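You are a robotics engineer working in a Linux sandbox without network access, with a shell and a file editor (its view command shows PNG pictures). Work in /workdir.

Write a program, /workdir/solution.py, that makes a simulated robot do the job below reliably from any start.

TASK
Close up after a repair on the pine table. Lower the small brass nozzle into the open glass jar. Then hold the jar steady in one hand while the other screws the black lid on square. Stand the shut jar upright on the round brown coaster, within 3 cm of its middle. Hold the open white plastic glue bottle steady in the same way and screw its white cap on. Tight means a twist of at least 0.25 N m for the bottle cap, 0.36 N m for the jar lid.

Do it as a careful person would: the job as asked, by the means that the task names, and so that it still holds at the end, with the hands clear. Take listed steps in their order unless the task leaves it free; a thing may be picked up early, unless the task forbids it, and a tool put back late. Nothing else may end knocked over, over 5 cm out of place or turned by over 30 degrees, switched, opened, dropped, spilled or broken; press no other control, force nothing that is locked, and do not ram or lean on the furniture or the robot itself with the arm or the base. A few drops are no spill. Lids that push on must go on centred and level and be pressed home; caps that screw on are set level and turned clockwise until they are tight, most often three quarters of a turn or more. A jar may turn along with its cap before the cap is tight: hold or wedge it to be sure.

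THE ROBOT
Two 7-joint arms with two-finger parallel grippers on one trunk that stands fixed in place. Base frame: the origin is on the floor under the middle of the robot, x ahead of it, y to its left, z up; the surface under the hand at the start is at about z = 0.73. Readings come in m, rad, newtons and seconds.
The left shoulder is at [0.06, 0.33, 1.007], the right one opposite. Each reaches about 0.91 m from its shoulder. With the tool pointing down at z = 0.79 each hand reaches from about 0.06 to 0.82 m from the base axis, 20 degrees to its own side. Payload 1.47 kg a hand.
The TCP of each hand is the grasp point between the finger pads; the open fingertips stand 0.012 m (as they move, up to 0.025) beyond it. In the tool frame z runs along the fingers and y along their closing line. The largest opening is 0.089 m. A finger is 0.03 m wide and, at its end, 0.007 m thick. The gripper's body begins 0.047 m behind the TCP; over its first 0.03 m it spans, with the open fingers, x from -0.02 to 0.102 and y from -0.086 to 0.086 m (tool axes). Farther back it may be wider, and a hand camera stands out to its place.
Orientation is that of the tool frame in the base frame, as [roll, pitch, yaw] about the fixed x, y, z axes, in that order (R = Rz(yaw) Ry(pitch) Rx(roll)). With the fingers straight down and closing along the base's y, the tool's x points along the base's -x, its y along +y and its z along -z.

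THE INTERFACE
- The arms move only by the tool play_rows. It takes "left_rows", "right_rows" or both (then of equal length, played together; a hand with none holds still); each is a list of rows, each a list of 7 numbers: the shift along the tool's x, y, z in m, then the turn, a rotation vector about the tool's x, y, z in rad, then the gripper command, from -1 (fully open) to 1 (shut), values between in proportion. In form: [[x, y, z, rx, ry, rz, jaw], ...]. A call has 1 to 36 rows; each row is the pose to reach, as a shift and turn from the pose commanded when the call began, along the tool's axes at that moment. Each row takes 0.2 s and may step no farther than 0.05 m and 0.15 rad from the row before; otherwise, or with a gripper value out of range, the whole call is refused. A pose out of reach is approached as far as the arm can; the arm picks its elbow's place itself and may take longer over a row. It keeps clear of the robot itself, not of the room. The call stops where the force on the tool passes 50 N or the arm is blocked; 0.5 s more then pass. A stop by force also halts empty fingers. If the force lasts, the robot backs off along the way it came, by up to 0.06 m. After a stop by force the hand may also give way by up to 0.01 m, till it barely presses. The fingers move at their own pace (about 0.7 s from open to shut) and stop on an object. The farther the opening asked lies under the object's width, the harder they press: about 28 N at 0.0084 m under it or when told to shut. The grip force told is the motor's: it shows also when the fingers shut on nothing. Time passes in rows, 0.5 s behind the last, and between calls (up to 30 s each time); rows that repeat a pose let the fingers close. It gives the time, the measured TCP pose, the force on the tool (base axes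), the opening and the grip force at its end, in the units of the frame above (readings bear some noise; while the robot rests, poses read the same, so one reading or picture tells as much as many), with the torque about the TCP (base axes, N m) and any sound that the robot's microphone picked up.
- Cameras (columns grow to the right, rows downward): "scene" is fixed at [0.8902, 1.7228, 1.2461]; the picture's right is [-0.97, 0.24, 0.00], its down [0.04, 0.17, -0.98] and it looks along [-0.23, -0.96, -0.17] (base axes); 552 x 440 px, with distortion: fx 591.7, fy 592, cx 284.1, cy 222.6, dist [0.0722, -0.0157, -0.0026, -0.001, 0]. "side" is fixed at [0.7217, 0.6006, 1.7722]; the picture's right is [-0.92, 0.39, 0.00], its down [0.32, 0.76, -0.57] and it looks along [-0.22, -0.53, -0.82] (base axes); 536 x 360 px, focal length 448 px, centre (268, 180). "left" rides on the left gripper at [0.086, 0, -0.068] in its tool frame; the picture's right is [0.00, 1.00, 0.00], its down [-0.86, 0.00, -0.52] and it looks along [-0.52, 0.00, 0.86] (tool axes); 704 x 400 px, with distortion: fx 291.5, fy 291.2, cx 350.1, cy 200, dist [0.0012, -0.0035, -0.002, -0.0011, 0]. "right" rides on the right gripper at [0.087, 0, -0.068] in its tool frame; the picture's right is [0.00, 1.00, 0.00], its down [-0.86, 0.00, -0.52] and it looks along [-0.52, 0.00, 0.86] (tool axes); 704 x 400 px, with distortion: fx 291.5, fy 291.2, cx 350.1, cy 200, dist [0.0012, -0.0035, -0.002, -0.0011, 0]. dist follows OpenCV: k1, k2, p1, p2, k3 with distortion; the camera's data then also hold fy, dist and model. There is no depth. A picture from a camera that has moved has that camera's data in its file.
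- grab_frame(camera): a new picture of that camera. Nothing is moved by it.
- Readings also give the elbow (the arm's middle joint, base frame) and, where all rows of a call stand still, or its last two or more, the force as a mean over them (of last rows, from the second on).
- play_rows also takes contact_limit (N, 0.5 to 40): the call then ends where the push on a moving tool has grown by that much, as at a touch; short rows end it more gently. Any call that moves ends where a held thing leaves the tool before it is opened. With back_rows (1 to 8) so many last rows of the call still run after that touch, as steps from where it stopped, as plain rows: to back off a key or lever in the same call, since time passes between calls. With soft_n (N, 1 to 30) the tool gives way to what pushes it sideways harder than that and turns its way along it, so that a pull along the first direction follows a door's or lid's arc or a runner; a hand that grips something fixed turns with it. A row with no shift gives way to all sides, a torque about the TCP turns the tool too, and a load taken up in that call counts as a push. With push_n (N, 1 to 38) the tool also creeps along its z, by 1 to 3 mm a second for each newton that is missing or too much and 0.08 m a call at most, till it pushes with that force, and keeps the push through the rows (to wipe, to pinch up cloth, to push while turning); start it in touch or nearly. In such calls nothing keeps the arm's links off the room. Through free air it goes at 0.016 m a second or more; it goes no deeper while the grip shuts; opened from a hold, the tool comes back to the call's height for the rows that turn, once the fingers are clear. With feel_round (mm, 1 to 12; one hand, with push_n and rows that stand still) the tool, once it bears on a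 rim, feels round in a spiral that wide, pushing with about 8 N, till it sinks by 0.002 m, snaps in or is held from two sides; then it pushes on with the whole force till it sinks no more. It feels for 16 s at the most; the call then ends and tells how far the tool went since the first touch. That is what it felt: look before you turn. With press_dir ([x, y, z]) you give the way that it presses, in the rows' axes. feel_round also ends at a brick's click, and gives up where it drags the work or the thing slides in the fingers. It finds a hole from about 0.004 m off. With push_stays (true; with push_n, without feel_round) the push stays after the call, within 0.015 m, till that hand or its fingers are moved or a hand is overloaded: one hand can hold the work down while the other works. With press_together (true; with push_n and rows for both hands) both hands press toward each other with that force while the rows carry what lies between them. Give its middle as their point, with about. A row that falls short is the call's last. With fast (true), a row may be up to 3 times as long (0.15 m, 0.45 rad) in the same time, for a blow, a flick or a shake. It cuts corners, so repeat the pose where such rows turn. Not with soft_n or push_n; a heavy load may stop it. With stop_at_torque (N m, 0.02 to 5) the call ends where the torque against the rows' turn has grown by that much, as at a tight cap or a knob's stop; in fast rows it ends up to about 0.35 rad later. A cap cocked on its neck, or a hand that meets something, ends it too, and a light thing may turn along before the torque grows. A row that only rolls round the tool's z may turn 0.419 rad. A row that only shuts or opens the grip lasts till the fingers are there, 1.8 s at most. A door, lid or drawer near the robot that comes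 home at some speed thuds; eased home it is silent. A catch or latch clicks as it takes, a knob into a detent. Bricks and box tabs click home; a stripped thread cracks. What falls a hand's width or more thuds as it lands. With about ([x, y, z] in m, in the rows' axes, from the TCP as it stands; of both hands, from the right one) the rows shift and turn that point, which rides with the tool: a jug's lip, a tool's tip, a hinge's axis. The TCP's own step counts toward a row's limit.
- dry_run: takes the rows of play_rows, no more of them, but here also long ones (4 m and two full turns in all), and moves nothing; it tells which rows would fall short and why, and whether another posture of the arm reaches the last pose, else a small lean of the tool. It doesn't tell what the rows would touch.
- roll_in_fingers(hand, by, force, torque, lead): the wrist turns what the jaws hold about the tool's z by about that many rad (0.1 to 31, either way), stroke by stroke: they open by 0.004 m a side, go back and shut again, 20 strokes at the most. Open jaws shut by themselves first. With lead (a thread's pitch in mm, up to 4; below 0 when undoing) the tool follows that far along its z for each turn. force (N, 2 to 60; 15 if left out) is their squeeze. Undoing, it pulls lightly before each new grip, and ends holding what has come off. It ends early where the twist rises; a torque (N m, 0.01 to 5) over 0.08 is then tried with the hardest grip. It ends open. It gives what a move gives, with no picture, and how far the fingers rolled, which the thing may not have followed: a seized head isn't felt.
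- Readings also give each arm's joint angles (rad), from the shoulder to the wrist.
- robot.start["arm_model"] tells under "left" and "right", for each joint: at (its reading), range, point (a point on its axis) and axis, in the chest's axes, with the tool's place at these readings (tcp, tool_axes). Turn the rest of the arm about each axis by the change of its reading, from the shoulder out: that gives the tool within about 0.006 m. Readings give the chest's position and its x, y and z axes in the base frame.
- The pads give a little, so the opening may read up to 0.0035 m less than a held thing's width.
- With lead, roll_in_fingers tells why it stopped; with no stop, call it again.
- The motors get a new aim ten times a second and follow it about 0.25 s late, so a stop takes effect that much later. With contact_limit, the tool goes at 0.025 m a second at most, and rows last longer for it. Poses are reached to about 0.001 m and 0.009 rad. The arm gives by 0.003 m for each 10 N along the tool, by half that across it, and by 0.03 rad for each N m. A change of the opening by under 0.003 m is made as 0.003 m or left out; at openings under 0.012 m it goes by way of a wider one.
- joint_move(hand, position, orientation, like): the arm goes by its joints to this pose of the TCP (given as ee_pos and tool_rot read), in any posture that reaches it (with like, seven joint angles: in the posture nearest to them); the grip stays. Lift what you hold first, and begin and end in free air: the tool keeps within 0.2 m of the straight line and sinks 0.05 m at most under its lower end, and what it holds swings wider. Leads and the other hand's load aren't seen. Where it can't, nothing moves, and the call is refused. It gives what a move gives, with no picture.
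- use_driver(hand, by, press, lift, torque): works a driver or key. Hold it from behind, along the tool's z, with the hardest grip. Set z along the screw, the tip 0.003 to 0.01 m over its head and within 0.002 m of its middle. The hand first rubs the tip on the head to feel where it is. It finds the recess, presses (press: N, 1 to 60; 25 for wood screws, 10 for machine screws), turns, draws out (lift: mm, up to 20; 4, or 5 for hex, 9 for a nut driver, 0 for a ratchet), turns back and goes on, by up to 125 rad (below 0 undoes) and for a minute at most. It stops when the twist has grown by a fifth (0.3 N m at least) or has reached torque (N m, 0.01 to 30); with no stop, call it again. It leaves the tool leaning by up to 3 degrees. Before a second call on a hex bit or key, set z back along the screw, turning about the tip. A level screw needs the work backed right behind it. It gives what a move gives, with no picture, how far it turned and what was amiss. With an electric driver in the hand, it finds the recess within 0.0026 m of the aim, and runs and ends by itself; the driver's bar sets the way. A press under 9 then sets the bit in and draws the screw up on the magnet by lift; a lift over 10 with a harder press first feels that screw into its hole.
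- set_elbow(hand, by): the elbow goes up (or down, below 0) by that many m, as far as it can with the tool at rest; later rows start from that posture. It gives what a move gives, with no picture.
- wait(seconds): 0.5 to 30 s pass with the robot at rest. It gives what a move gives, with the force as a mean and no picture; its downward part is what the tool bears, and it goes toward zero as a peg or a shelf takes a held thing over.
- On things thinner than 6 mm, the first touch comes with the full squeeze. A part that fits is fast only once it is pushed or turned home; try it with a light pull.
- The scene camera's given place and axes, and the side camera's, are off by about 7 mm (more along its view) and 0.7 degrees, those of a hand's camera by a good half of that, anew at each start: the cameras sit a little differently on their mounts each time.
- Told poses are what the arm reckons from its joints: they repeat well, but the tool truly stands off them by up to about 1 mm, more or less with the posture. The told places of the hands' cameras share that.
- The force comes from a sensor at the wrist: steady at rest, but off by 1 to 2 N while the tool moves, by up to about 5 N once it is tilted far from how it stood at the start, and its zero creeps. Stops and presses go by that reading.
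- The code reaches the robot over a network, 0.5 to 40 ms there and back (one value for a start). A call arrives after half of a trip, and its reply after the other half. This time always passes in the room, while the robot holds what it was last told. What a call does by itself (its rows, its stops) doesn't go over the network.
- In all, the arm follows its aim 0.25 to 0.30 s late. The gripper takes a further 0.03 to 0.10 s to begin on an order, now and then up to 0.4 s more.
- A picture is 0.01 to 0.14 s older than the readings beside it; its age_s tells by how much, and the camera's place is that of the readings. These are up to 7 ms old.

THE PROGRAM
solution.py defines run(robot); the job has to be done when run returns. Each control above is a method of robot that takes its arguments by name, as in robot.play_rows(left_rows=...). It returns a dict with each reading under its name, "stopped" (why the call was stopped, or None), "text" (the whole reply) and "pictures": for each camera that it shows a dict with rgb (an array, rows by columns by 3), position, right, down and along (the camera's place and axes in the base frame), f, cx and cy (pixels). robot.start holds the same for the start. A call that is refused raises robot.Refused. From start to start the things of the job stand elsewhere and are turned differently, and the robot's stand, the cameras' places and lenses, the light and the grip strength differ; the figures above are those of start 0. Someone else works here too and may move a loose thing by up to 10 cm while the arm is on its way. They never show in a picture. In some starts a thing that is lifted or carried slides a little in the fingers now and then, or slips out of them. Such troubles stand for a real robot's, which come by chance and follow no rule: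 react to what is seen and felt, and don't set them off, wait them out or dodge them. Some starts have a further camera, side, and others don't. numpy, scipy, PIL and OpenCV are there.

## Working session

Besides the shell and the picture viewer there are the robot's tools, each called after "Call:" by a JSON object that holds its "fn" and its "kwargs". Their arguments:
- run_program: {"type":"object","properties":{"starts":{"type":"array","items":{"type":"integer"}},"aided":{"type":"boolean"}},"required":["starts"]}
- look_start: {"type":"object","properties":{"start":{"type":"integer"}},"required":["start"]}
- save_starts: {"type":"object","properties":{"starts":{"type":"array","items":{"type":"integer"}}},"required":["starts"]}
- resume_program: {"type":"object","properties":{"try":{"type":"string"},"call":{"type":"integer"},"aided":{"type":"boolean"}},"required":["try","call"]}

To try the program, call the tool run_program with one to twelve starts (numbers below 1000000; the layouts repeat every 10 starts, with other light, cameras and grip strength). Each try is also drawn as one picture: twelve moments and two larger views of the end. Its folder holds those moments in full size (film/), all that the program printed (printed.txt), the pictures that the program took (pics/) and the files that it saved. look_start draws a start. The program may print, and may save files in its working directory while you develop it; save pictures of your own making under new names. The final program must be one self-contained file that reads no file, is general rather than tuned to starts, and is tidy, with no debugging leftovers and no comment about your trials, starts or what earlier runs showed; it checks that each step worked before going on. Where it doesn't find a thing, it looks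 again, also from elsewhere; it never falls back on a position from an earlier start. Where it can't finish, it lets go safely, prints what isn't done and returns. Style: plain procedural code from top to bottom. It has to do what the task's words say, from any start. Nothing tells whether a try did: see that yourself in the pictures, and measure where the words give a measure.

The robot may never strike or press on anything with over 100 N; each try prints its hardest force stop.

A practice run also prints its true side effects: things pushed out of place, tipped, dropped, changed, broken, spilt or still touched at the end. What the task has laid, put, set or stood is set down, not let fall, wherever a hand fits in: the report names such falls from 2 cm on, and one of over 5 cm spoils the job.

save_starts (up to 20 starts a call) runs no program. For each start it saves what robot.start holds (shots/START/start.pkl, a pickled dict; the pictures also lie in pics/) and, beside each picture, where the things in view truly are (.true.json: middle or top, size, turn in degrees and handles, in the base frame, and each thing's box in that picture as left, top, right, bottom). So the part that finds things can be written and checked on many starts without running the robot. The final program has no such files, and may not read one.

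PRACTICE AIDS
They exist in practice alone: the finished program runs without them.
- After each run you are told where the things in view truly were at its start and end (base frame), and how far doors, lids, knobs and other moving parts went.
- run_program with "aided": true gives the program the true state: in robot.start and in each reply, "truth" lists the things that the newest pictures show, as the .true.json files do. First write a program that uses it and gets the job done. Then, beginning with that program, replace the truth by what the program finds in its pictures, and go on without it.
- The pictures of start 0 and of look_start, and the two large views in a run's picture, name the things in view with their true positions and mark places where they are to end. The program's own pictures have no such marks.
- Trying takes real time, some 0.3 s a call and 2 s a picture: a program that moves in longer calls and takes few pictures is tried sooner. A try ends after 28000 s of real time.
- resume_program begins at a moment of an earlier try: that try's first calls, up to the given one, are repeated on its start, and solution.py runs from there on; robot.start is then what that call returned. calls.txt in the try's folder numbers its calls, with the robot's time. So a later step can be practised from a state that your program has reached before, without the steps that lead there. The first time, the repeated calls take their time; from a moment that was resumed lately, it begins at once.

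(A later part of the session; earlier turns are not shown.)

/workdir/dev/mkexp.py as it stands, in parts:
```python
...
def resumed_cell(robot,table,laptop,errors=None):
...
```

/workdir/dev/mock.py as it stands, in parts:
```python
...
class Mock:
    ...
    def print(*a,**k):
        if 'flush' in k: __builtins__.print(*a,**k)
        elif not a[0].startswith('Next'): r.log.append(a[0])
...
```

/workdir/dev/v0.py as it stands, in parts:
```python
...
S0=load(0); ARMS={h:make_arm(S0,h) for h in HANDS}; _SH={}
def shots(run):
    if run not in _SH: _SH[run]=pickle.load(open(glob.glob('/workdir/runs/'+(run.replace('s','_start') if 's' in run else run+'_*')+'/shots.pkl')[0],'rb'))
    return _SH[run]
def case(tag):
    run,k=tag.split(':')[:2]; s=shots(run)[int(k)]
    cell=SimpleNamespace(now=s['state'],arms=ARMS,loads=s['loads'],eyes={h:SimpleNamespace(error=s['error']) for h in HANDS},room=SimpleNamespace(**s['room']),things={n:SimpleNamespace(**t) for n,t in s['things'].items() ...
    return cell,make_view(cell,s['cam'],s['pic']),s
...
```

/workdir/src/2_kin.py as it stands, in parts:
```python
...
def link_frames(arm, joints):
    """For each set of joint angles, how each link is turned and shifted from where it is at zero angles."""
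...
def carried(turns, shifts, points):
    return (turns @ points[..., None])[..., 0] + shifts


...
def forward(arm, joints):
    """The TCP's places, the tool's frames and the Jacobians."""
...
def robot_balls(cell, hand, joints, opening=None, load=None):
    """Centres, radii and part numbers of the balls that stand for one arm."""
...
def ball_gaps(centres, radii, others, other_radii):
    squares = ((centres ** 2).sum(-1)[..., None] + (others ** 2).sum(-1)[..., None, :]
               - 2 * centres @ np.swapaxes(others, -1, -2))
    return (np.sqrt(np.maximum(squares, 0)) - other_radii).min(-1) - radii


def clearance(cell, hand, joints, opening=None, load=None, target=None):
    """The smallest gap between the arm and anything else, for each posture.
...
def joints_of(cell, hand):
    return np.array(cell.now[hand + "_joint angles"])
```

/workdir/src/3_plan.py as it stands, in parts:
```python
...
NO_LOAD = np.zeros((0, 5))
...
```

View /workdir/runs/022_start6/film.png

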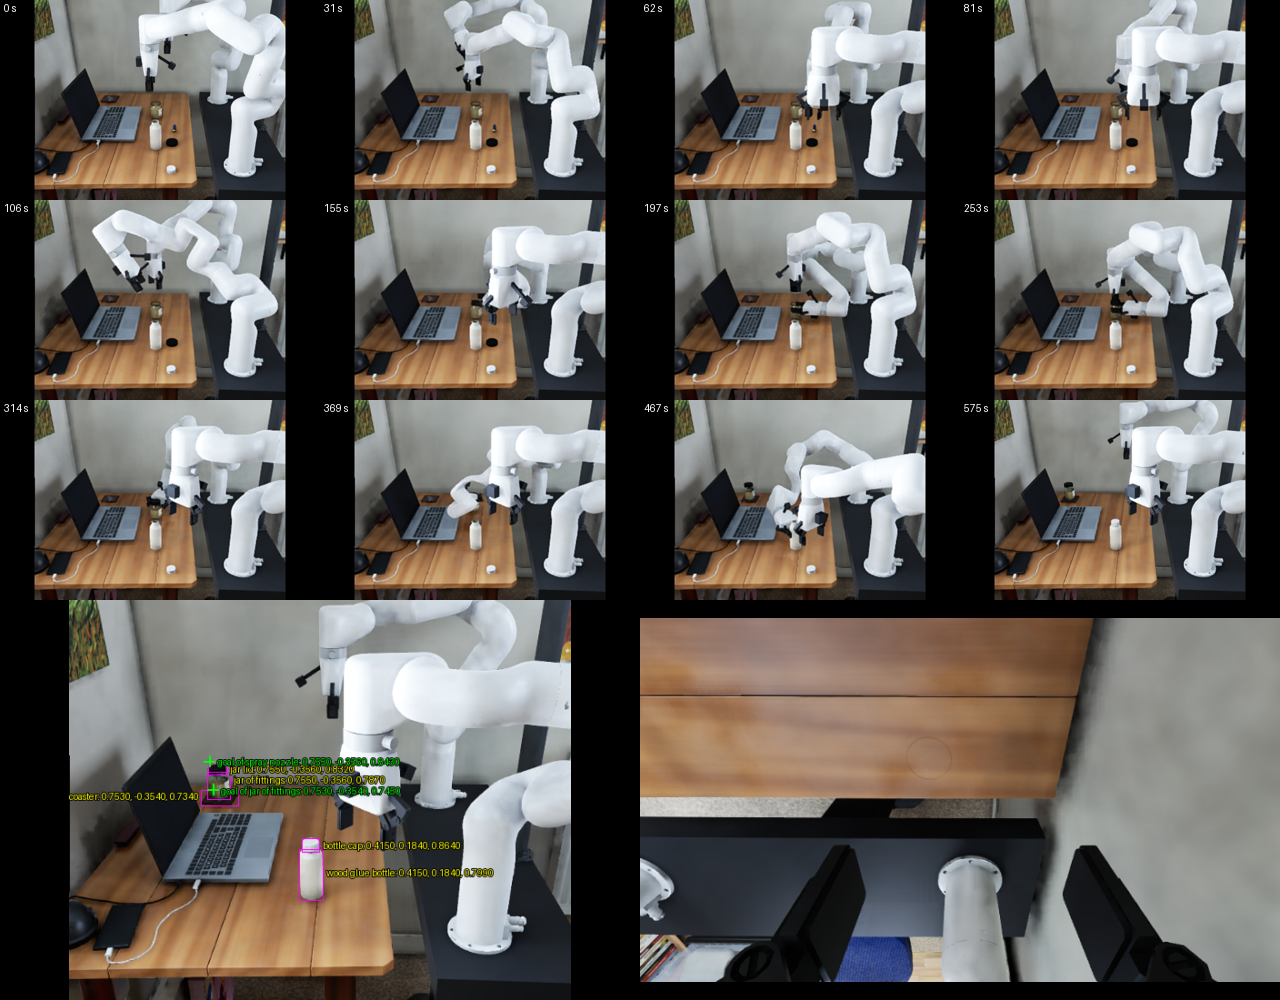

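```bash
cd /workdir; sed -n 185,200p runs/022_start6/calls.txt; cat > /tmp/body.py <<'EOF'

def run(robot):
    s=robot.start
    print(s['text'])
    for c in ('scene',): robot.grab_frame(camera=c)
    cell=resumed_cell(robot,(.6,-.017),(.655,-.037))
    (c,),r,p=robot_balls(cell,'right',joints_of(cell,'right'))
    k=np.argsort(c[:,1]-r)[:6]
    print('Setback',[(p[i],c[i].round(3),round(c[i,1]-r[i],3)) for i in k])
    print('Setback gap',clearance(cell,'right',joints_of(cell,'right')))
EOF
python dev/mkexp.py /tmp/body.py
```

```text
185 320.1 s play_rows
186 321.1 s joint_move
187 321.7 s joint_move
188 323.0 s play_rows
189 327.1 s play_rows
190 328.5 s play_rows
191 331.6 s joint_move
192 331.6 s grab_frame
193 332.8 s play_rows
194 333.9 s joint_move
195 335.2 s play_rows
196 338.6 s joint_move
197 338.6 s grab_frame
198 340.1 s play_rows
199 342.8 s joint_move
200 345.2 s joint_move
```

Call:
{"fn": "resume_program", "kwargs": {"try": "022_start6", "call": 194, "aided": true}}

```text
start 6: the program ran to its end; ended at 334 s after 1 calls; force stops 0; side effects: none; picture: runs/023_start6/film.png
truly, at the start (base frame, m): spray nozzle middle [0.328, 0.042, 0.751], turned 119.0 degrees; jar of fittings middle [0.436, -0.122, 0.779], turned -67.0 degrees; coaster middle [0.753, -0.354, 0.734], turned 88.0 degrees; wood glue bottle middle [0.415, 0.183, 0.799], turned -25.0 degrees; jar lid middle [0.34, 0.153, 0.737], turned -90.0 degrees; bottle cap middle [0.34, 0.353, 0.738], turned -90.0 degrees; laptop z key middle [0.645, 0.088, 0.747], slid to -0.0 (shut 0.0, open 0.002); laptop x key middle [0.645, 0.069, 0.747], slid to -0.0 (shut 0.0, open 0.002); laptop c key middle [0.645, 0.05, 0.747], slid to -0.0 (shut 0.0, open 0.002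); laptop a key middle [0.664, 0.093, 0.747], slid to -0.0 (shut 0.0, open 0.002); laptop s key middle [0.664, 0.074, 0.747], slid to -0.0 (shut 0.0, open 0.002); laptop v key middle [0.646, 0.031, 0.747], slid to -0.0 (shut 0.0, open 0.002); laptop space bar middle [0.627, 0.003, 0.747], slid to -0.0 (shut 0.0, open 0.002); laptop d key middle [0.664, 0.055, 0.747], slid to -0.0 (shut 0.0, open 0.002); laptop q key middle [0.683, 0.099, 0.747], slid to -0.0 (shut 0.0, open 0.002); laptop b key middle [0.646, 0.012, 0.747], slid to -0.0 (shut 0.0, open 0.002)
truly, at the end (base frame, m): spray nozzle middle [0.47, -0.207, 0.742], turned 91.0 degrees; jar of fittings middle [0.458, -0.211, 0.779], turned -96.0 degrees; coaster middle [0.753, -0.354, 0.734], turned 88.0 degrees; wood glue bottle middle [0.415, 0.183, 0.799], turned -25.0 degrees; jar lid middle [0.458, -0.211, 0.824], turned -51.0 degrees; laptop slash key middle [0.648, -0.083, 0.747], slid to -0.0 (shut 0.0, open 0.002); laptop enter key middle [0.667, -0.109, 0.747], slid to -0.0 (shut 0.0, open 0.002); laptop stop key middle [0.647, -0.064, 0.747], slid to -0.0 (shut 0.0, open 0.002); laptop semicolon key middle [0.667, -0.078, 0.747], slid to -0.0 (shut 0.0, open 0.002); laptop comma key middle [0.647, -0.045, 0.747], slid to -0.0 (shut 0.0, open 0.002); laptop l key middle [0.666, -0.059, 0.747], slid to -0.0 (shut 0.0, open 0.002); laptop m key middle [0.647, -0.026, 0.747], slid to -0.0 (shut 0.0, open 0.002); laptop p key middle [0.686, -0.072, 0.747], slid to -0.0 (shut 0.0, open 0.002); laptop middle [0.655, -0.037, 0.738], turned -89.0 degrees; laptop k key middle [0.666, -0.04, 0.747], slid to -0.0 (shut 0.0, open 0.002); laptop space bar middle [0.627, 0.003, 0.747], slid to -0.0 (shut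 0.0, open 0.002)
truly, parts that move: laptop z key slides from 0 (shut) to 2 (open) mm: -0 at the start, -0 to -0 on the way, -0 at the end; laptop x key slides from 0 (shut) to 2 (open) mm: -0 at the start, -0 to -0 on the way, -0 at the end; laptop c key slides from 0 (shut) to 2 (open) mm: -0 at the start, -0 to -0 on the way, -0 at the end; laptop a key slides from 0 (shut) to 2 (open) mm: -0 at the start, -0 to -0 on the way, -0 at the end; laptop s key slides from 0 (shut) to 2 (open) mm: -0 at the start, -0 to -0 on the way, -0 at the end; laptop v key slides from 0 (shut) to 2 (open) mm: -0 at the start, -0 to -0 on the way, -0 at the end; laptop space bar slides from 0 (shut) to 2 (open) mm: -0 at the start, -0 to -0 on the way, -0 at the end; laptop d key slides from 0 (shut) to 2 (open) mm: -0 at the start, -0 to -0 on the way, -0 at the end
Setback [(np.int64(4), array([ 0.082, -0.435,  1.296]), np.float64(-0.49)), (np.int64(4), array([ 0.082, -0.435,  1.296]), np.float64(-0.487)), (np.int64(4), array([ 0.114, -0.433,  1.285]), np.float6
Setback gap [-0.00935431]
```

```bash
cd /workdir; cat runs/023_start6/log.txt | cut -c1-900; cat > /tmp/k.py <<'EOF'
import sys; sys.path.insert(0,'/workdir/dev')
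from v0 import *
S=shots('022s6')
for k in (24,25,26):
    s=S[k]; print(k,s['state']['right_joint angles'],s['state']['right_ee_pos'],s['state']['right_elbow'], s['room']['table'][0], s['room']['table'][1][:2,0])
    cell,_,_=case(f'022s6:{k}')
    (c,),r,p=robot_balls(cell,'right',joints_of(cell,'right'))
    i=np.argmin(c[:,1]-r); print('  nearest wall',p[i],c[i],c[i,1]-r[i],clearance(cell,'right',joints_of(cell,'right'),target='jar'))
EOF
python /tmp/k.py
```

```text
time: 333.9
left_ee_pos: [0.475, 0.1889, 1.0477]
left_tool_rot: [-3.14, -0.539, -3.14]
left_contact_force: [0.3, 0.0, 0.2]
left_ft_torque: [0.01, 0.01, -0.01]
left_opening: 0.0887
left_gripper_force: 0.1
left_joint angles: [2.499, -0.958, -1.51, 1.337, -0.548, 2.117, -2.213]
left_elbow: [0.282, 0.4311, 1.178]
right_ee_pos: [0.4676, -0.2013, 0.9173]
right_tool_rot: [3.142, -1.461, 0.887]
right_contact_force: [-1.2, 0.4, -2.2]
right_ft_torque: [0.17, -0.15, -0.15]
right_opening: 0.0887
right_gripper_force: 0.2
right_joint angles: [0.838, -0.082, -1.007, 2.793, 2.0, 1.22, -2.813]
right_elbow: [0.0961, -0.3569, 1.301]
the right forearm leant on something, up to 52 N
chest position: [-0.0003, 0.0011, 1.007]
chest axes: [[1.0, 0.0001, 0.0003], [-0.0001, 1.0, -0.0013], [-0.0003, 0.0013, 1.0]]
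hardest press of base, trunk or arm so far: 58 N
stops so far: 2
stopped (right hand): the arm was blocked (forearm on something outside); the commanded pose is now the measured one
Setback [(np.int64(4), array([ 0.082, -0.435,  1.296]), np.float64(-0.49)), (np.int64(4), array([ 0.082, -0.435,  1.296]), np.float64(-0.487)), (np.int64(4), array([ 0.114, -0.433,  1.285]), np.float64(-0.485)), (np.int64(4), array([ 0.146, -0.431,  1.274]), np.float64(-0.483)), (np.int64(4), array([ 0.177, -0.429,  1.263]), np.float64(-0.481)), (np.int64(4), array([ 0.177, -0.429,  1.263]), np.float64(-0.481))]
Setback gap [-0.00935431]
24 [0.922, 0.524, -1.133, 2.641, 1.785, 1.911, -2.817] [0.4239, -0.1655, 0.8799] [0.1979, -0.226, 1.249] [ 0.6054 -0.0138  0.73  ] [ 1.    -0.004]
  nearest wall 6 [ 0.3599 -0.4027  0.9006] -0.4516785667496855 [0.0251]
25 [0.846, 0.684, -0.902, 2.574, 1.969, 1.939, -2.861] [0.4343, -0.1305, 0.8303] [0.2301, -0.2, 1.213] [ 0.6054 -0.0138  0.73  ] [ 1.    -0.004]
  nearest wall 6 [ 0.3713 -0.3678  0.8514] -0.41680289333334103 [0.0494]
26 [0.834, -0.07, -1.03, 2.803, 2.005, 1.26, -2.833] [0.4675, -0.2078, 0.9183] [0.098, -0.356, 1.301] [ 0.6054 -0.0138  0.73  ] [ 1.    -0.004]
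  nearest wall 4 [ 0.0823 -0.4337  1.2963] -0.4887231289179282 [-0.013]
```

```bash
cd /workdir; cat > /tmp/k.py <<'EOF'
import sys,re; sys.path.insert(0,'/workdir/dev')
from v0 import *
rows=[];offs=[]
for f in sorted(glob.glob('/workdir/runs/*/log.txt')):
    for l in open(f):
        m=re.search(r' jm (\w+) move ([\d.]+) off ([\d.]+)',l)
        if m: offs.append(float(m[3]))
        m=re.search(r'(left|right).* from (\[.*?\]) to (\[.*?\]) got (\[.*?\])',l)
        if m: rows.append((f.split('/')[3],m[1],*[np.array(eval(m[k])) for k in (2,3,4)]))
offs=np.array(offs); print(len(offs),np.percentile(offs,[50,80,90,95,99]))
np.set_printoptions(precision=2,suppress=True,linewidth=220)
print(ARMS['right'].limits, S0['right_joint angles'],S0['left_joint angles'])
for r,h,a,b,g in rows:
    if np.abs(g-a).max()<0.02: continue
    arm=ARMS[h]; J=forward(arm,b)[2][0]; n=np.linalg.svd(J)[2][-1]; n*=np.sign(n@(g-b))
    T,Sh=link_frames(arm,np.array([b,g])); e=carried(T[:,4],Sh[:,4],arm.points[3])
    mid=arm.limits.mean(0)
    print(r[:10],h[0],b,'d',g-b,'null',round(n@(g-b),2),'| n.(from-b)',round(n@(a-b),2),'n.(mid-b)',round(n@(mid-b),2),'n.(rest-b)',round(n@(np.array(S0[h+'_joint angles'])-b),2),'elbow',e[0],e[1]-e[0])
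EOF
python /tmp/k.py
```

```text
1491 [0.02 0.05 0.07 0.1  0.21]
[[-3.05 -2.02 -3.05 -0.05 -3.05 -1.66 -3.05]
 [ 3.05  2.06  3.05  3.16  3.05  3.11  3.05]] [0.833, -0.298, -0.176, 2.051, -0.052, 1.384, -2.468] [1.018, -0.648, -0.586, 2.227, -0.337, 1.478, -2.578]
014_start4 r [-0.34 -0.11  0.41  2.03  0.16  1.18 -1.25] d [ 0.14  0.01 -0.13 -0.   -0.02 -0.    0.01] null 0.19 | n.(from-b) 0.14 n.(mid-b) 0.64 n.(rest-b) 1.16 elbow [ 0.08 -0.32  1.3 ] [ 0. -0.  0.]
014_start4 r [-0.37 -0.11  0.41  1.93  0.33  1.78 -2.6 ] d [ 0.14  0.   -0.13  0.   -0.01 -0.    0.01] null 0.19 | n.(from-b) 0.33 n.(mid-b) 0.77 n.(rest-b) 1.31 elbow [ 0.08 -0.32  1.3 ] [-0. -0.  0.]
014_start4 r [-0.87 -0.14  0.87  1.91  0.36  1.8  -2.65] d [ 0.11  0.02 -0.1  -0.   -0.02 -0.    0.02] null 0.15 | n.(from-b) 0.43 n.(mid-b) 1.61 n.(rest-b) 1.99 elbow [ 0.09 -0.3   1.3 ] [ 0.   -0.01  0.  ]
014_start4 r [-2.14 -1.6   0.77  1.54  0.92  2.76  2.01] d [ 0.14  0.15  0.17  0.04 -0.04 -0.15  0.19] null 0.36 | n.(from-b) -0.16 n.(mid-b) 0.94 n.(rest-b) -0.44 elbow [ 0.25 -0.1   1.03] [-0.03  0.02  0.04]
014_start4 r [-2.43 -1.42  1.19  1.02  0.19  2.23  2.  ] d [ 0.03  0.09  0.14  0.01 -0.1  -0.02  0.09] null 0.22 | n.(from-b) -0.07 n.(mid-b) -0.38 n.(rest-b) -1.53 elbow [ 0.31 -0.18  1.07] [-0.01  0.    0.02]
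014_start4 l [ 1.39 -1.22 -0.61  2.01 -0.57  1.97 -1.6 ] d [-0.25  0.16 -0.01  0.02  0.14 -0.12 -0.2 ] null 0.4 | n.(from-b) 1.24 n.(mid-b) 1.08 n.(rest-b) 1.19 elbow [0.04 0.59 1.15] [-0.05 -0.04  0.04]
014_start5 r [-0.04 -0.05  0.14  2.08 -0.08  0.57  0.15] d [ 0.12  0.   -0.12 -0.01 -0.    0.01  0.  ] null 0.17 | n.(from-b) 0.43 n.(mid-b) 0.12 n.(rest-b) 0.73 elbow [ 0.1  -0.32  1.3 ] [ 0. -0. -0.]
014_start5 r [ 0.31 -0.04 -0.23  1.97  0.1   1.18 -1.2 ] d [-0.21  0.    0.21  0.    0.01 -0.   -0.01] null 0.29 | n.(from-b) 0.3 n.(mid-b) 0.35 n.(rest-b) -0.31 elbow [ 0.1  -0.33  1.3 ] [-0.  0.  0.]
014_start5 r [ 0.2  -0.04 -0.11  2.07 -0.09  0.57  0.15] d [-0.2   0.    0.2  -0.    0.02  0.   -0.01] null 0.29 | n.(from-b) 0.24 n.(mid-b) 0.23 n.(rest-b) -0.39 elbow [ 0.1  -0.33  1.3 ] [ 0.  0. -0.]
014_start5 r [-0.12 -0.04  0.19  1.96  0.11  1.18 -1.22] d [ 0.14 -0.   -0.14  0.01 -0.01 -0.01  0.  ] null 0.2 | n.(from-b) 0.19 n.(mid-b) 0.25 n.(rest-b) 0.91 elbow [ 0.1  -0.33  1.3 ] [-0. -0.  0.]
014_start5 r [-0.24 -0.03  0.29  1.85  0.29  1.78 -2.58] d [ 0.28  0.   -0.27  0.   -0.01 -0.    0.01] null 0.39 | n.(from-b) 0.39 n.(mid-b) 0.43 n.(rest-b) 1.1 elbow [ 0.1  -0.33  1.3 ] [-0. -0.  0.]
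014_start5 r [ 0.15 -0.04 -0.07  2.07 -0.09  0.57  0.14] d [-0.19  0.    0.19 -0.    0.01 -0.   -0.  ] null 0.27 | n.(from-b) 0.21 n.(mid-b) 0.17 n.(rest-b) -0.46 elbow [ 0.1  -0.33  1.3 ] [ 0.  0. -0.]
014_start5 r [ 0.15 -0.04 -0.09  1.96  0.1   1.17 -1.21] d [-0.16 -0.    0.16  0.    0.01  0.   -0.01] null 0.23 | n.(from-b) 0.25 n.(mid-b) 0.14 n.(rest-b) -0.52 elbow [ 0.1  -0.33  1.3 ] [-0.  0.  0.]
014_start5 r [ 0.35 -0.03 -0.29  1.85  0.28  1.77 -2.57] d [-0.34  0.    0.33  0.    0.01  0.   -0.01] null 0.48 | n.(from-b) 0.48 n.(mid-b) 0.4 n.(rest-b) -0.28 elbow [ 0.1  -0.33  1.3 ] [-0.  0.  0.]
014_start5 r [ 0.28 -0.04 -0.21  1.96  0.11  1.17 -1.22] d [-0.23  0.    0.23 -0.    0.01  0.   -0.01] null 0.33 | n.(from-b) 0.34 n.(mid-b) 0.31 n.(rest-b) -0.35 elbow [ 0.1  -0.33  1.3 ] [ 0.  0. -0.]
014_start5 r [ 0.54 -0.03 -0.48  1.85  0.28  1.77 -2.56] d [-0.49  0.    0.47  0.    0.01  0.   -0.01] null 0.68 | n.(from-b) 0.67 n.(mid-b) 0.66 n.(rest-b) -0.01 elbow [ 0.1  -0.33  1.3 ] [-0.  0.  0.]
014_start5 r [ 0.41  0.03 -0.27  1.88  0.02  1.23 -1.39] d [-0.14  0.    0.14 -0.01 -0.    0.    0.01] null 0.2 | n.(from-b) 0.22 n.(mid-b) 0.51 n.(rest-b) -0.24 elbow [ 0.12 -0.32  1.3 ] [ 0. -0. -0.]
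014_start5 r [ 0.57  0.1  -0.38  1.69  0.14  1.89 -2.95] d [-0.1  -0.    0.11  0.   -0.01 -0.    0.01] null 0.15 | n.(from-b) 0.49 n.(mid-b) 0.86 n.(rest-b) 0.02 elbow [ 0.14 -0.3   1.29] [ 0. -0.  0.]
014_start5 l [ 2.38 -0.31 -1.92  1.65 -0.03  1.87 -2.62] d [-0.06 -0.07  0.11 -0.   -0.06  0.01  0.06] null 0.17 | n.(from-b) 1.1 n.(mid-b) 3.09 n.(rest-b) 1.75 elbow [0.17 0.37 1.28] [ 0.01  0.02 -0.01]
014_start5 r [ 0.18 -0.04 -0.11  1.96  0.09  1.18 -1.21] d [ 0.2  -0.   -0.2  -0.   -0.01  0.   -0.  ] null 0.28 | n.(from-b) 0.3 n.(mid-b) -0.17 n.(rest-b) 0.49 elbow [ 0.1  -0.33  1.3 ] [ 0. -0. -0.]
014_start5 r [-0.02 -0.03  0.07  1.85  0.29  1.78 -2.58] d [ 0.39  0.   -0.39 -0.   -0.01  0.    0.01] null 0.55 | n.(from-b) 0.57 n.(mid-b) 0.11 n.(rest-b) 0.78 elbow [ 0.1  -0.33  1.3 ] [ 0. -0. -0.]
014_start5 r [ 0.99  1.56 -2.33  1.49  0.98  2.74  2.11] d [ 0.21 -0.27  0.28  0.06 -0.12 -0.26  0.27] null 0.59 | n.(from-b) 0.34 n.(mid-b) 1.42 n.(rest-b) 0.4 elbow [ 0.25 -0.11  1.05] [-0.05  0.01  0.07]
014_start5 r [ 0.34 -0.03 -0.28  1.85  0.28  1.77 -2.57] d [ 0.12  0.   -0.12  0.   -0.   -0.    0.  ] null 0.17 | n.(from-b) 0.84 n.(mid-b) -0.38 n.(rest-b) 0.29 elbow [ 0.1  -0.33  1.3 ] [ 0. -0. -0.]
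014_start5 r [ 0.05 -0.04  0.03  2.07 -0.08  0.57  0.14] d [-0.16  0.    0.16 -0.    0.01  0.   -0.01] null 0.23 | n.(from-b) 0.48 n.(mid-b) 0.03 n.(rest-b) -0.6 elbow [ 0.1  -0.33  1.3 ] [ 0.  0. -0.]
014_start5 r [ 0.06 -0.03 -0.01  1.85  0.29  1.78 -2.57] d [-0.11 -0.    0.11  0.    0.    0.   -0.  ] null 0.16 | n.(from-b) 0.17 n.(mid-b) -0.0 n.(rest-b) -0.68 elbow [ 0.1  -0.33  1.3 ] [-0.  0.  0.]
014_start5 r [-0.    0.03  0.17  1.88  0.01  1.23 -1.37] d [ 0.16  0.   -0.16 -0.    0.01  0.   -0.  ] null 0.23 | n.(from-b) 0.2 n.(mid-b) 0.1 n.(rest-b) 0.85 elbow [ 0.12 -0.32  1.3 ] [ 0.  0. -0.]
014_start5 r [ 0.37 -0.04 -0.28  2.07 -0.1   0.58  0.16] d [-0.18  0.    0.18  0.    0.02  0.   -0.02] null 0.25 | n.(from-b) 0.21 n.(mid-b) 0.47 n.(rest-b) -0.15 elbow [ 0.1  -0.33  1.3 ] [-0.  0.  0.]
014_start7 r [ 1.02 -0.09 -0.31  1.7   1.15  1.61 -1.74] d [-0.11  0.01  0.1  -0.    0.01  0.01 -0.01] null 0.15 | n.(from-b) -0.05 n.(mid-b) 0.81 n.(rest-b) 0.15 elbow [ 0.09 -0.32  1.3 ] [-0.  0. -0.]
014_start7 r [ 0.35  0.02 -0.21  2.09  0.28  1.32 -0.8 ] d [-0.31  0.    0.32 -0.   -0.    0.    0.  ] null 0.45 | n.(from-b) 0.47 n.(mid-b) 0.4 n.(rest-b) -0.33 elbow [ 0.12 -0.32  1.3 ] [ 0. -0. -0.]
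014_start7 l [ 0.51 -0.18 -0.14  1.78 -0.4   1.73  2.38] d [-0.11  0.    0.1   0.    0.02 -0.01 -0.01] null 0.15 | n.(from-b) 0.02 n.(mid-b) 0.79 n.(rest-b) -0.18 elbow [0.06 0.34 1.3 ] [-0. -0.  0.]
014_start7 l [-0.01  0.1   0.65  1.38 -0.68  1.81  0.29] d [ 0.15 -0.01 -0.17  0.    0.02 -0.01 -0.01] null 0.23 | n.(from-b) 0.95 n.(mid-b) 0.63 n.(rest-b) 1.84 elbow [0.13 0.3  1.29] [-0. -0.  0.]
014_start7 l [-0.21  1.05  1.73  0.32 -1.04  2.12 -1.69] d [ 0.   -0.02 -0.15 -0.    0.14 -0.02 -0.02] null 0.21 | n.(from-b) 1.01 n.(mid-b) 1.9 n.(rest-b) 2.38 elbow [0.31 0.33 1.16] [ 0. -0. -0.]
014_start7 r [ 0.41 -0.04 -0.03  2.04  0.06  0.89 -0.54] d [-0.1  0.   0.1 -0.   0.   0.   0. ] null 0.14 | n.(from-b) 0.12 n.(mid-b) 0.3 n.(rest-b) -0.35 elbow [ 0.1  -0.32  1.3 ] [-0.  0. -0.]
014_start7 l [ 0.41 -0.04 -0.27  2.06 -0.14  0.58  0.23] d [-0.12  0.    0.13 -0.    0.01  0.   -0.01] null 0.18 | n.(from-b) 1.12 n.(mid-b) 0.5 n.(rest-b) -0.56 elbow [0.1  0.33 1.3 ] [ 0. -0. -0.]
014_start7 r [ 0.39  0.06  0.25  1.75  0.49  0.99 -0.78] d [ 0.15  0.   -0.15 -0.    0.01  0.01  0.  ] null 0.22 | n.(from-b) 0.24 n.(mid-b) -0.15 n.(rest-b) 0.66 elbow [ 0.12 -0.29  1.3 ] [-0.  0. -0.]
014_start7 l [ 1.48 -0.12 -0.46  1.78 -2.04  1.4   0.96] d [-0.12  0.    0.1   0.    0.01 -0.01  0.  ] null 0.16 | n.(from-b) 0.66 n.(mid-b) 1.59 n.(rest-b) 0.23 elbow [0.08 0.32 1.3 ] [-0. -0.  0.]
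014_start7 l [ 1.89 -0.41 -0.85  1.53 -1.57  1.67 -0.13] d [-0.12  0.05  0.05  0.    0.07 -0.06 -0.  ] null 0.17 | n.(from-b) 0.48 n.(mid-b) 2.72 n.(rest-b) 1.21 elbow [0.12 0.4  1.29] [-0.01 -0.01  0.  ]
014_start7 l [ 0.51 -0.17 -0.13  1.78 -0.4   1.73  2.39] d [-0.12  0.    0.11 -0.    0.02 -0.01 -0.02] null 0.16 | n.(from-b) 0.04 n.(mid-b) 0.77 n.(rest-b) -0.19 elbow [0.06 0.34 1.3 ] [-0.   -0.01  0.  ]
014_start9 l [ 1.75 -0.48 -0.55  1.76 -1.43  1.66  0.18] d [-0.11  0.02  0.06  0.    0.05 -0.05 -0.01] null 0.14 | n.(from-b) 0.8 n.(mid-b) 2.46 n.(rest-b) 1.07 elbow [0.1  0.42 1.29] [-0.01 -0.    0.  ]
014_start9 r [-1.95 -0.95  1.37  1.31 -0.31  0.63  1.22] d [ 0.01  0.06  0.05 -0.01 -0.12  0.03  0.06] null 0.16 | n.(from-b) 0.02 n.(mid-b) -0.69 n.(rest-b) -1.71 elbow [ 0.19 -0.13  1.19] [-0.   -0.01  0.01]
014_start9 r [-0.87  0.01  0.78  1.02  0.1   1.32  0.87] d [ 0.12 -0.   -0.13  0.    0.01 -0.   -0.  ] null 0.17 | n.(from-b) 0.57 n.(mid-b) 1.17 n.(rest-b) 1.89 elbow [ 0.11 -0.34  1.3 ] [-0.  0.  0.]
022_start0 r [ 0.54 -0.09  0.14  1.99  0.34  1.62 -2.67] d [ 0.14  0.   -0.13  0.   -0.01 -0.01  0.01] null 0.19 | n.(from-b) 0.49 n.(mid-b) -0.13 n.(rest-b) 0.46 elbow [ 0.08 -0.31  1.3 ] [ 0. -0.  0.]
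022_start0 l [ 0.37  0.03 -0.29  2.12  0.01  0.99  0.93] d [-0.1   0.    0.11 -0.   -0.01  0.   -0.  ] null 0.15 | n.(from-b) 0.14 n.(mid-b) 0.45 n.(rest-b) -0.72 elbow [0.12 0.32 1.3 ] [ 0.  0. -0.]
022_start1 l [ 0.91  0.1  -0.08  2.08  0.01  0.97 -2.32] d [ 0.13  0.01 -0.13 -0.01  0.02  0.01 -0.01] null 0.18 | n.(from-b) 0.28 n.(mid-b) -0.84 n.(rest-b) 0.42 elbow [0.11 0.27 1.29] [-0. -0. -0.]
022_start1 r [ 0.81 -0.02 -0.05  2.22 -0.    0.94 -1.87] d [ 0.2   0.   -0.2  -0.01 -0.    0.01  0.01] null 0.28 | n.(from-b) 0.23 n.(mid-b) -0.59 n.(rest-b) 0.1 elbow [ 0.09 -0.3   1.3 ] [ 0.  0. -0.]
022_start1 r [ 1.58 -0.03 -0.89  2.22 -0.03  0.94  2.27] d [-0.19  0.    0.19 -0.    0.01  0.   -0.01] null 0.27 | n.(from-b) 1.01 n.(mid-b) 1.83 n.(rest-b) 1.19 elbow [ 0.1  -0.31  1.3 ] [-0.  0.  0.]
022_start1 r [ 1.15  0.06 -0.6   1.76  0.28  1.53  0.94] d [-0.11 -0.    0.12  0.   -0.01 -0.    0.01] null 0.16 | n.(from-b) 0.55 n.(mid-b) 1.22 n.(rest-b) 0.42 elbow [ 0.11 -0.29  1.3 ] [ 0. -0.  0.]
022_start1 l [ 2.58 -0.57 -1.96  1.39 -0.22  1.97 -2.51] d [-0.04 -0.06  0.1  -0.   -0.06  0.01  0.06] null 0.15 | n.(from-b) 0.55 n.(mid-b) 2.58 n.(rest-b) 1.4 elbow [0.23 0.38 1.24] [ 0.01  0.01 -0.01]
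022_start1 l [-0.08  0.06  0.41  1.6  -0.24  1.81 -2.11] d [ 0.11 -0.   -0.12  0.    0.   -0.    0.  ] null 0.16 | n.(from-b) 0.81 n.(mid-b) 0.3 n.(rest-b) 1.51 elbow [0.13 0.31 1.3 ] [-0. -0.  0.]
022_start1 r [-0.38 -0.14  0.51  2.2  -1.97  0.79  1.86] d [ 0.11  0.01 -0.1   0.   -0.01  0.01  0.  ] null 0.15 | n.(from-b) 0.54 n.(mid-b) 0.62 n.(rest-b) 1.52 elbow [ 0.07 -0.31  1.3 ] [ 0. -0.  0.]
022_start4 r [-0.15  0.06  0.45  2.13  0.61  0.77  0.98] d [-0.13  0.    0.13  0.   -0.01 -0.01  0.01] null 0.18 | n.(from-b) 0.95 n.(mid-b) -0.43 n.(rest-b) -1.26 elbow [ 0.13 -0.32  1.3 ] [ 0. -0.  0.]
022_start4 r [-2.15 -1.06  0.87  1.1   0.51  2.15  2.22] d [ 0.26  0.39  0.44  0.03 -0.48 -0.11  0.38] null 0.89 | n.(from-b) 0.63 n.(mid-b) 0.51 n.(rest-b) -0.43 elbow [ 0.23 -0.15  1.18] [-0.06 -0.03  0.06]
022_start4 r [-2.21 -1.48  0.75  1.77  0.64  2.61  0.67] d [ 0.14  0.13  0.09  0.03 -0.   -0.11  0.19] null 0.3 | n.(from-b) 1.42 n.(mid-b) 1.54 n.(rest-b) -0.01 elbow [ 0.26 -0.12  1.07] [-0.03  0.02  0.03]
022_start4 r [-1.35  0.01  1.59  1.82  2.05  2.27 -0.15] d [ 0.11  0.08 -0.05 -0.01 -0.08 -0.06 -0.03] null 0.13 | n.(from-b) -0.02 n.(mid-b) 2.34 n.(rest-b) 3.08 elbow [ 0.11 -0.32  1.3 ] [ 0.01 -0.02 -0.  ]
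022_start4 l [ 1.43 -0.06 -0.65  1.45  0.09  1.58 -2.34] d [-0.21  0.    0.21  0.    0.01  0.   -0.01] null 0.3 | n.(from-b) 1.62 n.(mid-b) 1.38 n.(rest-b) 0.31 elbow [0.1  0.31 1.3 ] [-0. -0.  0.]
022_start4 r [-2.07 -1.34  2.29  0.98 -0.12  2.27  2.22] d [ 0.04 -0.05 -0.11 -0.    0.07 -0.   -0.07] null 0.16 | n.(from-b) 1.12 n.(mid-b) 2.8 n.(rest-b) 4.18 elbow [ 0.24 -0.09  1.04] [-0.01  0.01 -0.01]
022_start4 r [ 0.08  0.05  0.37  1.81  0.77  1.44 -2.61] d [-0.1   0.    0.1   0.   -0.01 -0.    0.01] null 0.14 | n.(from-b) 0.78 n.(mid-b) -0.1 n.(rest-b) -0.88 elbow [ 0.12 -0.31  1.3 ] [ 0. -0. -0.]
022_start4 r [ 0.16  1.65  2.45  1.74 -1.02  2.54 -0.51] d [-0.31 -0.33 -0.28  0.07  0.18 -0.34 -0.28] null 0.71 | n.(from-b) 2.17 n.(mid-b) 2.69 n.(rest-b) 3.14 elbow [ 0.35 -0.25  1.02] [-0.01 -0.08  0.08]
022_start4 r [-2.31 -1.77  0.4   2.17  1.9   2.92  0.77] d [ 0.64  0.43  0.34 -0.01 -0.53 -0.71 -0.06] null 1.11 | n.(from-b) 0.6 n.(mid-b) 3.7 n.(rest-b) 4.51 elbow [ 0.28 -0.12  1.  ] [-0.15  0.07  0.12]
022_start4 r [-1.05  0.23  2.4   2.16 -0.17  1.16 -2.23] d [ 0.11  0.03 -0.09  0.   -0.04  0.    0.04] null 0.15 | n.(from-b) 1.79 n.(mid-b) 2.58 n.(rest-b) 2.81 elbow [ 0.11 -0.34  1.3 ] [ 0.01 -0.   -0.  ]
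022_start5 r [-0.05 -0.05  0.14  2.08 -0.07  0.57  0.14] d [ 0.17  0.   -0.17 -0.   -0.02  0.01  0.01] null 0.24 | n.(from-b) 0.42 n.(mid-b) 0.12 n.(rest-b) 0.72 elbow [ 0.1  -0.32  1.3 ] [ 0. -0. -0.]
022_start5 r [ 0.3   0.09 -0.08  1.7   0.12  1.88 -2.92] d [-0.15  0.    0.15 -0.   -0.01 -0.    0.01] null 0.21 | n.(from-b) 0.23 n.(mid-b) 0.42 n.(rest-b) -0.4 elbow [ 0.14 -0.31  1.29] [ 0. -0. -0.]
022_start5 r [ 0.66 -0.07  0.06  2.28  0.01  0.94 -0.34] d [ 0.11  0.   -0.11 -0.   -0.01  0.    0.01] null 0.16 | n.(from-b) 0.16 n.(mid-b) -0.41 n.(rest-b) 0.19 elbow [ 0.08 -0.31  1.3 ] [ 0. -0. -0.]
022_start5 r [ 0.21  0.07 -0.1   2.09  0.31  1.52 -1.27] d [-0.21  0.    0.21 -0.   -0.01 -0.    0.01] null 0.29 | n.(from-b) 0.36 n.(mid-b) 0.28 n.(rest-b) -0.52 elbow [ 0.13 -0.32  1.3 ] [ 0. -0.  0.]
022_start5 r [ 0.42 -0.01 -0.37  1.83  0.29  1.78 -2.57] d [-0.46 -0.    0.46  0.    0.    0.   -0.01] null 0.66 | n.(from-b) 0.62 n.(mid-b) 0.53 n.(rest-b) -0.16 elbow [ 0.11 -0.33  1.3 ] [-0.  0.  0.]
022_start5 r [-0.18 -0.01  0.23  1.83  0.29  1.78 -2.57] d [-0.15  0.    0.15 -0.   -0.    0.    0.  ] null 0.21 | n.(from-b) 1.75 n.(mid-b) -0.32 n.(rest-b) -1.01 elbow [ 0.11 -0.33  1.3 ] [ 0.  0. -0.]
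022_start5 r [-0.29  0.04  0.47  2.16 -0.91  0.84  1.  ] d [ 0.2  -0.   -0.2   0.    0.01 -0.01 -0.01] null 0.29 | n.(from-b) 0.28 n.(mid-b) 0.59 n.(rest-b) 1.33 elbow [ 0.12 -0.32  1.3 ] [-0.  0.  0.]
022_start5 r [ 0.27 -0.01 -0.21  1.83  0.29  1.78 -2.57] d [-0.46  0.    0.46 -0.    0.   -0.   -0.  ] null 0.65 | n.(from-b) 0.76 n.(mid-b) 0.32 n.(rest-b) -0.38 elbow [ 0.11 -0.33  1.3 ] [ 0.  0. -0.]
022_start6 r [ 0.43  0.14 -0.36  1.86  0.01  0.61  0.07] d [-0.1  -0.    0.1  -0.   -0.03  0.    0.02] null 0.15 | n.(from-b) 0.12 n.(mid-b) 0.54 n.(rest-b) -0.43 elbow [ 0.15 -0.31  1.29] [ 0. -0. -0.]
022_start6 r [ 0.04 -0.    0.14  1.79  0.01  0.88  0.8 ] d [ 0.37 -0.   -0.37 -0.   -0.    0.   -0.  ] null 0.52 | n.(from-b) 0.49 n.(mid-b) 0.07 n.(rest-b) 0.78 elbow [ 0.11 -0.32  1.3 ] [-0. -0.  0.]
022_start6 l [ 0.9   0.15 -0.1   2.02  0.02  0.98  1.5 ] d [-0.12 -0.01  0.13  0.   -0.03 -0.    0.02] null 0.18 | n.(from-b) 0.17 n.(mid-b) 0.55 n.(rest-b) -0.75 elbow [0.12 0.26 1.29] [0. 0. 0.]
022_start6 r [ 0.94 -0.05 -0.47  1.43 -0.3   1.42  0.9 ] d [-0.21  0.01  0.2  -0.    0.01  0.   -0.01] null 0.29 | n.(from-b) 1.49 n.(mid-b) 1.06 n.(rest-b) 0.4 elbow [ 0.1  -0.32  1.3 ] [-0.  0. -0.]
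022_start6 r [ 0.81  0.21 -0.81  1.73  0.31  1.24 -1.36] d [-0.1  -0.02  0.11 -0.   -0.03 -0.    0.02] null 0.16 | n.(from-b) 0.04 n.(mid-b) 1.42 n.(rest-b) 0.43 elbow [ 0.15 -0.29  1.29] [ 0.   -0.01  0.  ]
022_start8 r [ 0.14 -0.12  0.09  2.33  0.01  0.93  1.52] d [-0.12 -0.    0.12 -0.    0.02  0.   -0.01] null 0.17 | n.(from-b) 0.12 n.(mid-b) 0.16 n.(rest-b) -0.36 elbow [ 0.08 -0.32  1.3 ] [-0.  0. -0.]
022_start8 r [ 0.76  0.11  0.6   1.88 -0.07  1.18 -1.24] d [-0.1   0.01  0.11  0.   -0.01 -0.    0.02] null 0.15 | n.(from-b) 0.21 n.(mid-b) 0.16 n.(rest-b) -0.73 elbow [ 0.09 -0.26  1.29] [ 0. -0.  0.]
022_start8 r [ 0.18 -0.04  0.82  2.15  0.1   1.16 -1.09] d [ 0.26  0.   -0.26  0.01 -0.01 -0.01  0.  ] null 0.37 | n.(from-b) 0.39 n.(mid-b) 0.5 n.(rest-b) 1.11 elbow [ 0.08 -0.29  1.3 ] [ 0. -0.  0.]
022_start8 r [-0.12 -0.01  0.36  1.63  0.1   1.78 -2.13] d [ 0.31 -0.   -0.31  0.01 -0.   -0.   -0.  ] null 0.44 | n.(from-b) 0.41 n.(mid-b) 0.35 n.(rest-b) 1.05 elbow [ 0.11 -0.32  1.3 ] [-0. -0.  0.]
022_start8 r [-0.58 -0.93  0.4   1.81  0.23  1.43 -1.26] d [ 0.43  0.12 -0.08  0.01 -0.34 -0.02  0.28] null 0.63 | n.(from-b) 0.28 n.(mid-b) 1.38 n.(rest-b) 0.75 elbow [-0.1  -0.2   1.22] [-0.01 -0.09  0.03]
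022_start8 l [ 1.7  -1.3  -0.59  1.81 -0.86  2.16  0.39] d [-0.34  0.22 -0.11  0.05  0.2  -0.25 -0.24] null 0.58 | n.(from-b) 0.46 n.(mid-b) 2.37 n.(rest-b) 2.28 elbow [0.12 0.59 1.13] [-0.08 -0.02  0.05]
022_start8 l [ 2.92 -1.64 -0.57  1.22 -1.24  2.72 -1.67] d [-0.32  0.37 -0.6   0.08  0.43 -0.41 -0.3 ] null 1.01 | n.(from-b) 1.04 n.(mid-b) 2.16 n.(rest-b) 2.11 elbow [0.35 0.37 1.03] [-0.04  0.06  0.08]
022_start8 r [ 0.24 -0.06  0.2   1.97  0.21  2.25 -2.51] d [ 0.24  0.   -0.23  0.   -0.   -0.    0.01] null 0.33 | n.(from-b) 0.83 n.(mid-b) 0.07 n.(rest-b) 0.69 elbow [ 0.09 -0.31  1.3 ] [ 0. -0.  0.]
022_start8 r [ 0.28  0.05  0.25  2.1  -0.48  0.92 -0.32] d [-0.11  0.    0.11 -0.   -0.01  0.01  0.01] null 0.16 | n.(from-b) 0.21 n.(mid-b) 0.01 n.(rest-b) -0.76 elbow [ 0.12 -0.3   1.3 ] [ 0. -0. -0.]
022_start8 r [ 0.23  0.14 -0.16  1.85 -0.03  0.61  0.1 ] d [-0.11  0.    0.11 -0.01 -0.02  0.01  0.02] null 0.16 | n.(from-b) 0.23 n.(mid-b) 0.25 n.(rest-b) -0.71 elbow [ 0.15 -0.32  1.29] [ 0. -0. -0.]
```

```bash
cd /workdir; cat > /tmp/k.py <<'EOF'
import sys,re; sys.path.insert(0,'/workdir/dev')
from v0 import *
rows=[]
for f in sorted(glob.glob('/workdir/runs/*/log.txt')):
    for l in open(f):
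        m=re.search(r'(left|right).* from (\[.*?\]) to (\[.*?\]) got (\[.*?\])',l)
        if m: rows.append((f.split('/')[3],m[1],*[np.array(eval(m[k])) for k in (2,3,4)]))
np.set_printoptions(precision=2,suppress=True,linewidth=220)
def el(arm,q):
    T,Sh=link_frames(arm,np.atleast_2d(q)); return carried(T[:,4],Sh[:,4],arm.points[3])
def grad(arm,q):
    n=np.linalg.svd(forward(arm,q)[2][0])[2][-1]; e=el(arm,np.array([q,q+0.01*n])); return n,(e[1]-e[0])/0.01,e[0]
def selfgap(h,q):
    cell=SimpleNamespace(arms=ARMS,now={h+'_opening':.088},loads={h:NO_LOAD})
    (c,),r,p=robot_balls(cell,h,q); o=p>=5; i=p<=2
    return ball_gaps(c[o],r[o],c[i],r[i]).min()
for r,h,a,b,g in rows:
    arm=ARMS[h]; de=el(arm,g)[0]-el(arm,b)[0]
    if np.abs(g-a).max()<0.02 or np.linalg.norm(de)<0.012: continue
    n,gr,e=grad(arm,b); n2,gr2,e2=grad(arm,g)
    tcp=forward(arm,np.linspace(a,b,15))[0]; sw=np.linalg.norm(tcp-np.linspace(tcp[0],tcp[-1],15),axis=1).max()
    print(r[:10],h[0],b,'|de|',np.linalg.norm(de).round(3),de,'ez',e[2].round(2),'gz',abs(gr[2]).round(3),'->',abs(gr2[2]).round(3),'swing',sw.round(2),'self',selfgap(h,b).round(2),'move',np.abs(a-b).max().round(2))
G=[]
for run in ('022s0','022s1','022s4','022s5','022s6','022s8','014s7','014s9'):
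    for s in shots(run):
        h=s['cam']; q=np.array(s['state'][h+'_joint angles']); n,gr,e=grad(ARMS[h],q); G.append((abs(gr[2]),e[2],q[1]))
G=np.array(G); print(len(G),np.percentile(G[:,0],[50,80,90,95,99,100]).round(3).tolist(),np.percentile(G[:,1],[0,1,5,10,20,50]))
print(G[np.argsort(-G[:,0])[:25]].T)
EOF
python /tmp/k.py
```

```text
014_start4 r [-2.14 -1.6   0.77  1.54  0.92  2.76  2.01] |de| 0.052 [-0.03  0.02  0.04] ez 1.03 gz 0.088 -> 0.114 swing 0.04 self 0.16 move 2.5
014_start4 r [-2.43 -1.42  1.19  1.02  0.19  2.23  2.  ] |de| 0.02 [-0.01  0.    0.02] ez 1.07 gz 0.084 -> 0.088 swing 0.03 self 0.19 move 1.26
014_start4 l [ 1.39 -1.22 -0.61  2.01 -0.57  1.97 -1.6 ] |de| 0.076 [-0.05 -0.04  0.04] ez 1.15 gz 0.098 -> 0.092 swing 0.03 self 0.15 move 1.26
014_start5 l [ 2.38 -0.31 -1.92  1.65 -0.03  1.87 -2.62] |de| 0.019 [ 0.01  0.02 -0.01] ez 1.28 gz 0.029 -> 0.046 swing 0.02 self 0.17 move 0.87
014_start5 r [ 0.99  1.56 -2.33  1.49  0.98  2.74  2.11] |de| 0.083 [-0.05  0.01  0.07] ez 1.05 gz 0.091 -> 0.123 swing 0.03 self 0.18 move 1.04
014_start7 l [ 1.89 -0.41 -0.85  1.53 -1.57  1.67 -0.13] |de| 0.016 [-0.01 -0.01  0.  ] ez 1.29 gz 0.031 -> 0.023 swing 0.04 self 0.18 move 1.09
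014_start9 l [ 1.75 -0.48 -0.55  1.76 -1.43  1.66  0.18] |de| 0.014 [-0.01 -0.    0.  ] ez 1.29 gz 0.025 -> 0.02 swing 0.11 self 0.17 move 1.82
014_start9 r [-1.95 -0.95  1.37  1.31 -0.31  0.63  1.22] |de| 0.013 [-0.   -0.01  0.01] ez 1.19 gz 0.068 -> 0.066 swing 0.08 self 0.19 move 0.64
022_start1 l [ 2.58 -0.57 -1.96  1.39 -0.22  1.97 -2.51] |de| 0.016 [ 0.01  0.01 -0.01] ez 1.24 gz 0.054 -> 0.066 swing 0.02 self 0.19 move 0.7
022_start4 r [-2.15 -1.06  0.87  1.1   0.51  2.15  2.22] |de| 0.095 [-0.06 -0.03  0.06] ez 1.18 gz 0.067 -> 0.066 swing 0.08 self 0.19 move 0.99
022_start4 r [-2.21 -1.48  0.75  1.77  0.64  2.61  0.67] |de| 0.049 [-0.03  0.02  0.03] ez 1.07 gz 0.103 -> 0.118 swing 0.0 self 0.1 move 1.83
022_start4 r [-1.35  0.01  1.59  1.82  2.05  2.27 -0.15] |de| 0.02 [ 0.01 -0.02 -0.  ] ez 1.3 gz 0.0 -> 0.011 swing 0.05 self 0.16 move 0.76
022_start4 r [-2.07 -1.34  2.29  0.98 -0.12  2.27  2.22] |de| 0.013 [-0.01  0.01 -0.01] ez 1.04 gz 0.06 -> 0.067 swing 0.03 self 0.19 move 1.14
022_start4 r [ 0.16  1.65  2.45  1.74 -1.02  2.54 -0.51] |de| 0.115 [-0.01 -0.08  0.08] ez 1.02 gz 0.093 -> 0.133 swing 0.08 self 0.15 move 1.37
022_start4 r [-2.31 -1.77  0.4   2.17  1.9   2.92  0.77] |de| 0.203 [-0.15  0.07  0.12] ez 1.0 gz 0.055 -> 0.119 swing 0.04 self 0.14 move 1.7
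022_start8 r [-0.58 -0.93  0.4   1.81  0.23  1.43 -1.26] |de| 0.092 [-0.01 -0.09  0.03] ez 1.22 gz 0.046 -> 0.032 swing 0.04 self 0.17 move 0.5
022_start8 l [ 1.7  -1.3  -0.59  1.81 -0.86  2.16  0.39] |de| 0.099 [-0.08 -0.02  0.05] ez 1.13 gz 0.087 -> 0.096 swing 0.03 self 0.16 move 2.07
022_start8 l [ 2.92 -1.64 -0.57  1.22 -1.24  2.72 -1.67] |de| 0.109 [-0.04  0.06  0.08] ez 1.03 gz 0.05 -> 0.104 swing 0.08 self 0.19 move 1.83
565 [0.012, 0.064, 0.103, 0.123, 0.152, 0.203] [1.01 1.04 1.1  1.14 1.19 1.26]
[[ 0.2   0.18  0.17  0.16  0.15  0.15  0.15  0.15  0.14  0.14  0.14  0.14  0.14  0.14  0.14  0.14  0.14  0.14  0.13  0.13  0.13  0.13  0.13  0.13  0.13]
 [ 1.01  1.04  1.09  1.15  1.09  1.1   1.07  1.07  1.17  1.12  1.13  1.16  1.01  1.18  1.07  1.21  1.17  1.17  1.14  1.14  1.18  1.07  1.14  1.08  1.08]
 [ 1.59  1.55 -1.25 -1.12 -1.23 -1.22 -1.29  1.42  1.06  1.25 -1.26 -1.13 -1.51 -0.91  1.45 -0.87  1.04  1.03 -1.19 -1.2  -1.03 -1.27  1.07 -1.26  1.26]]
```

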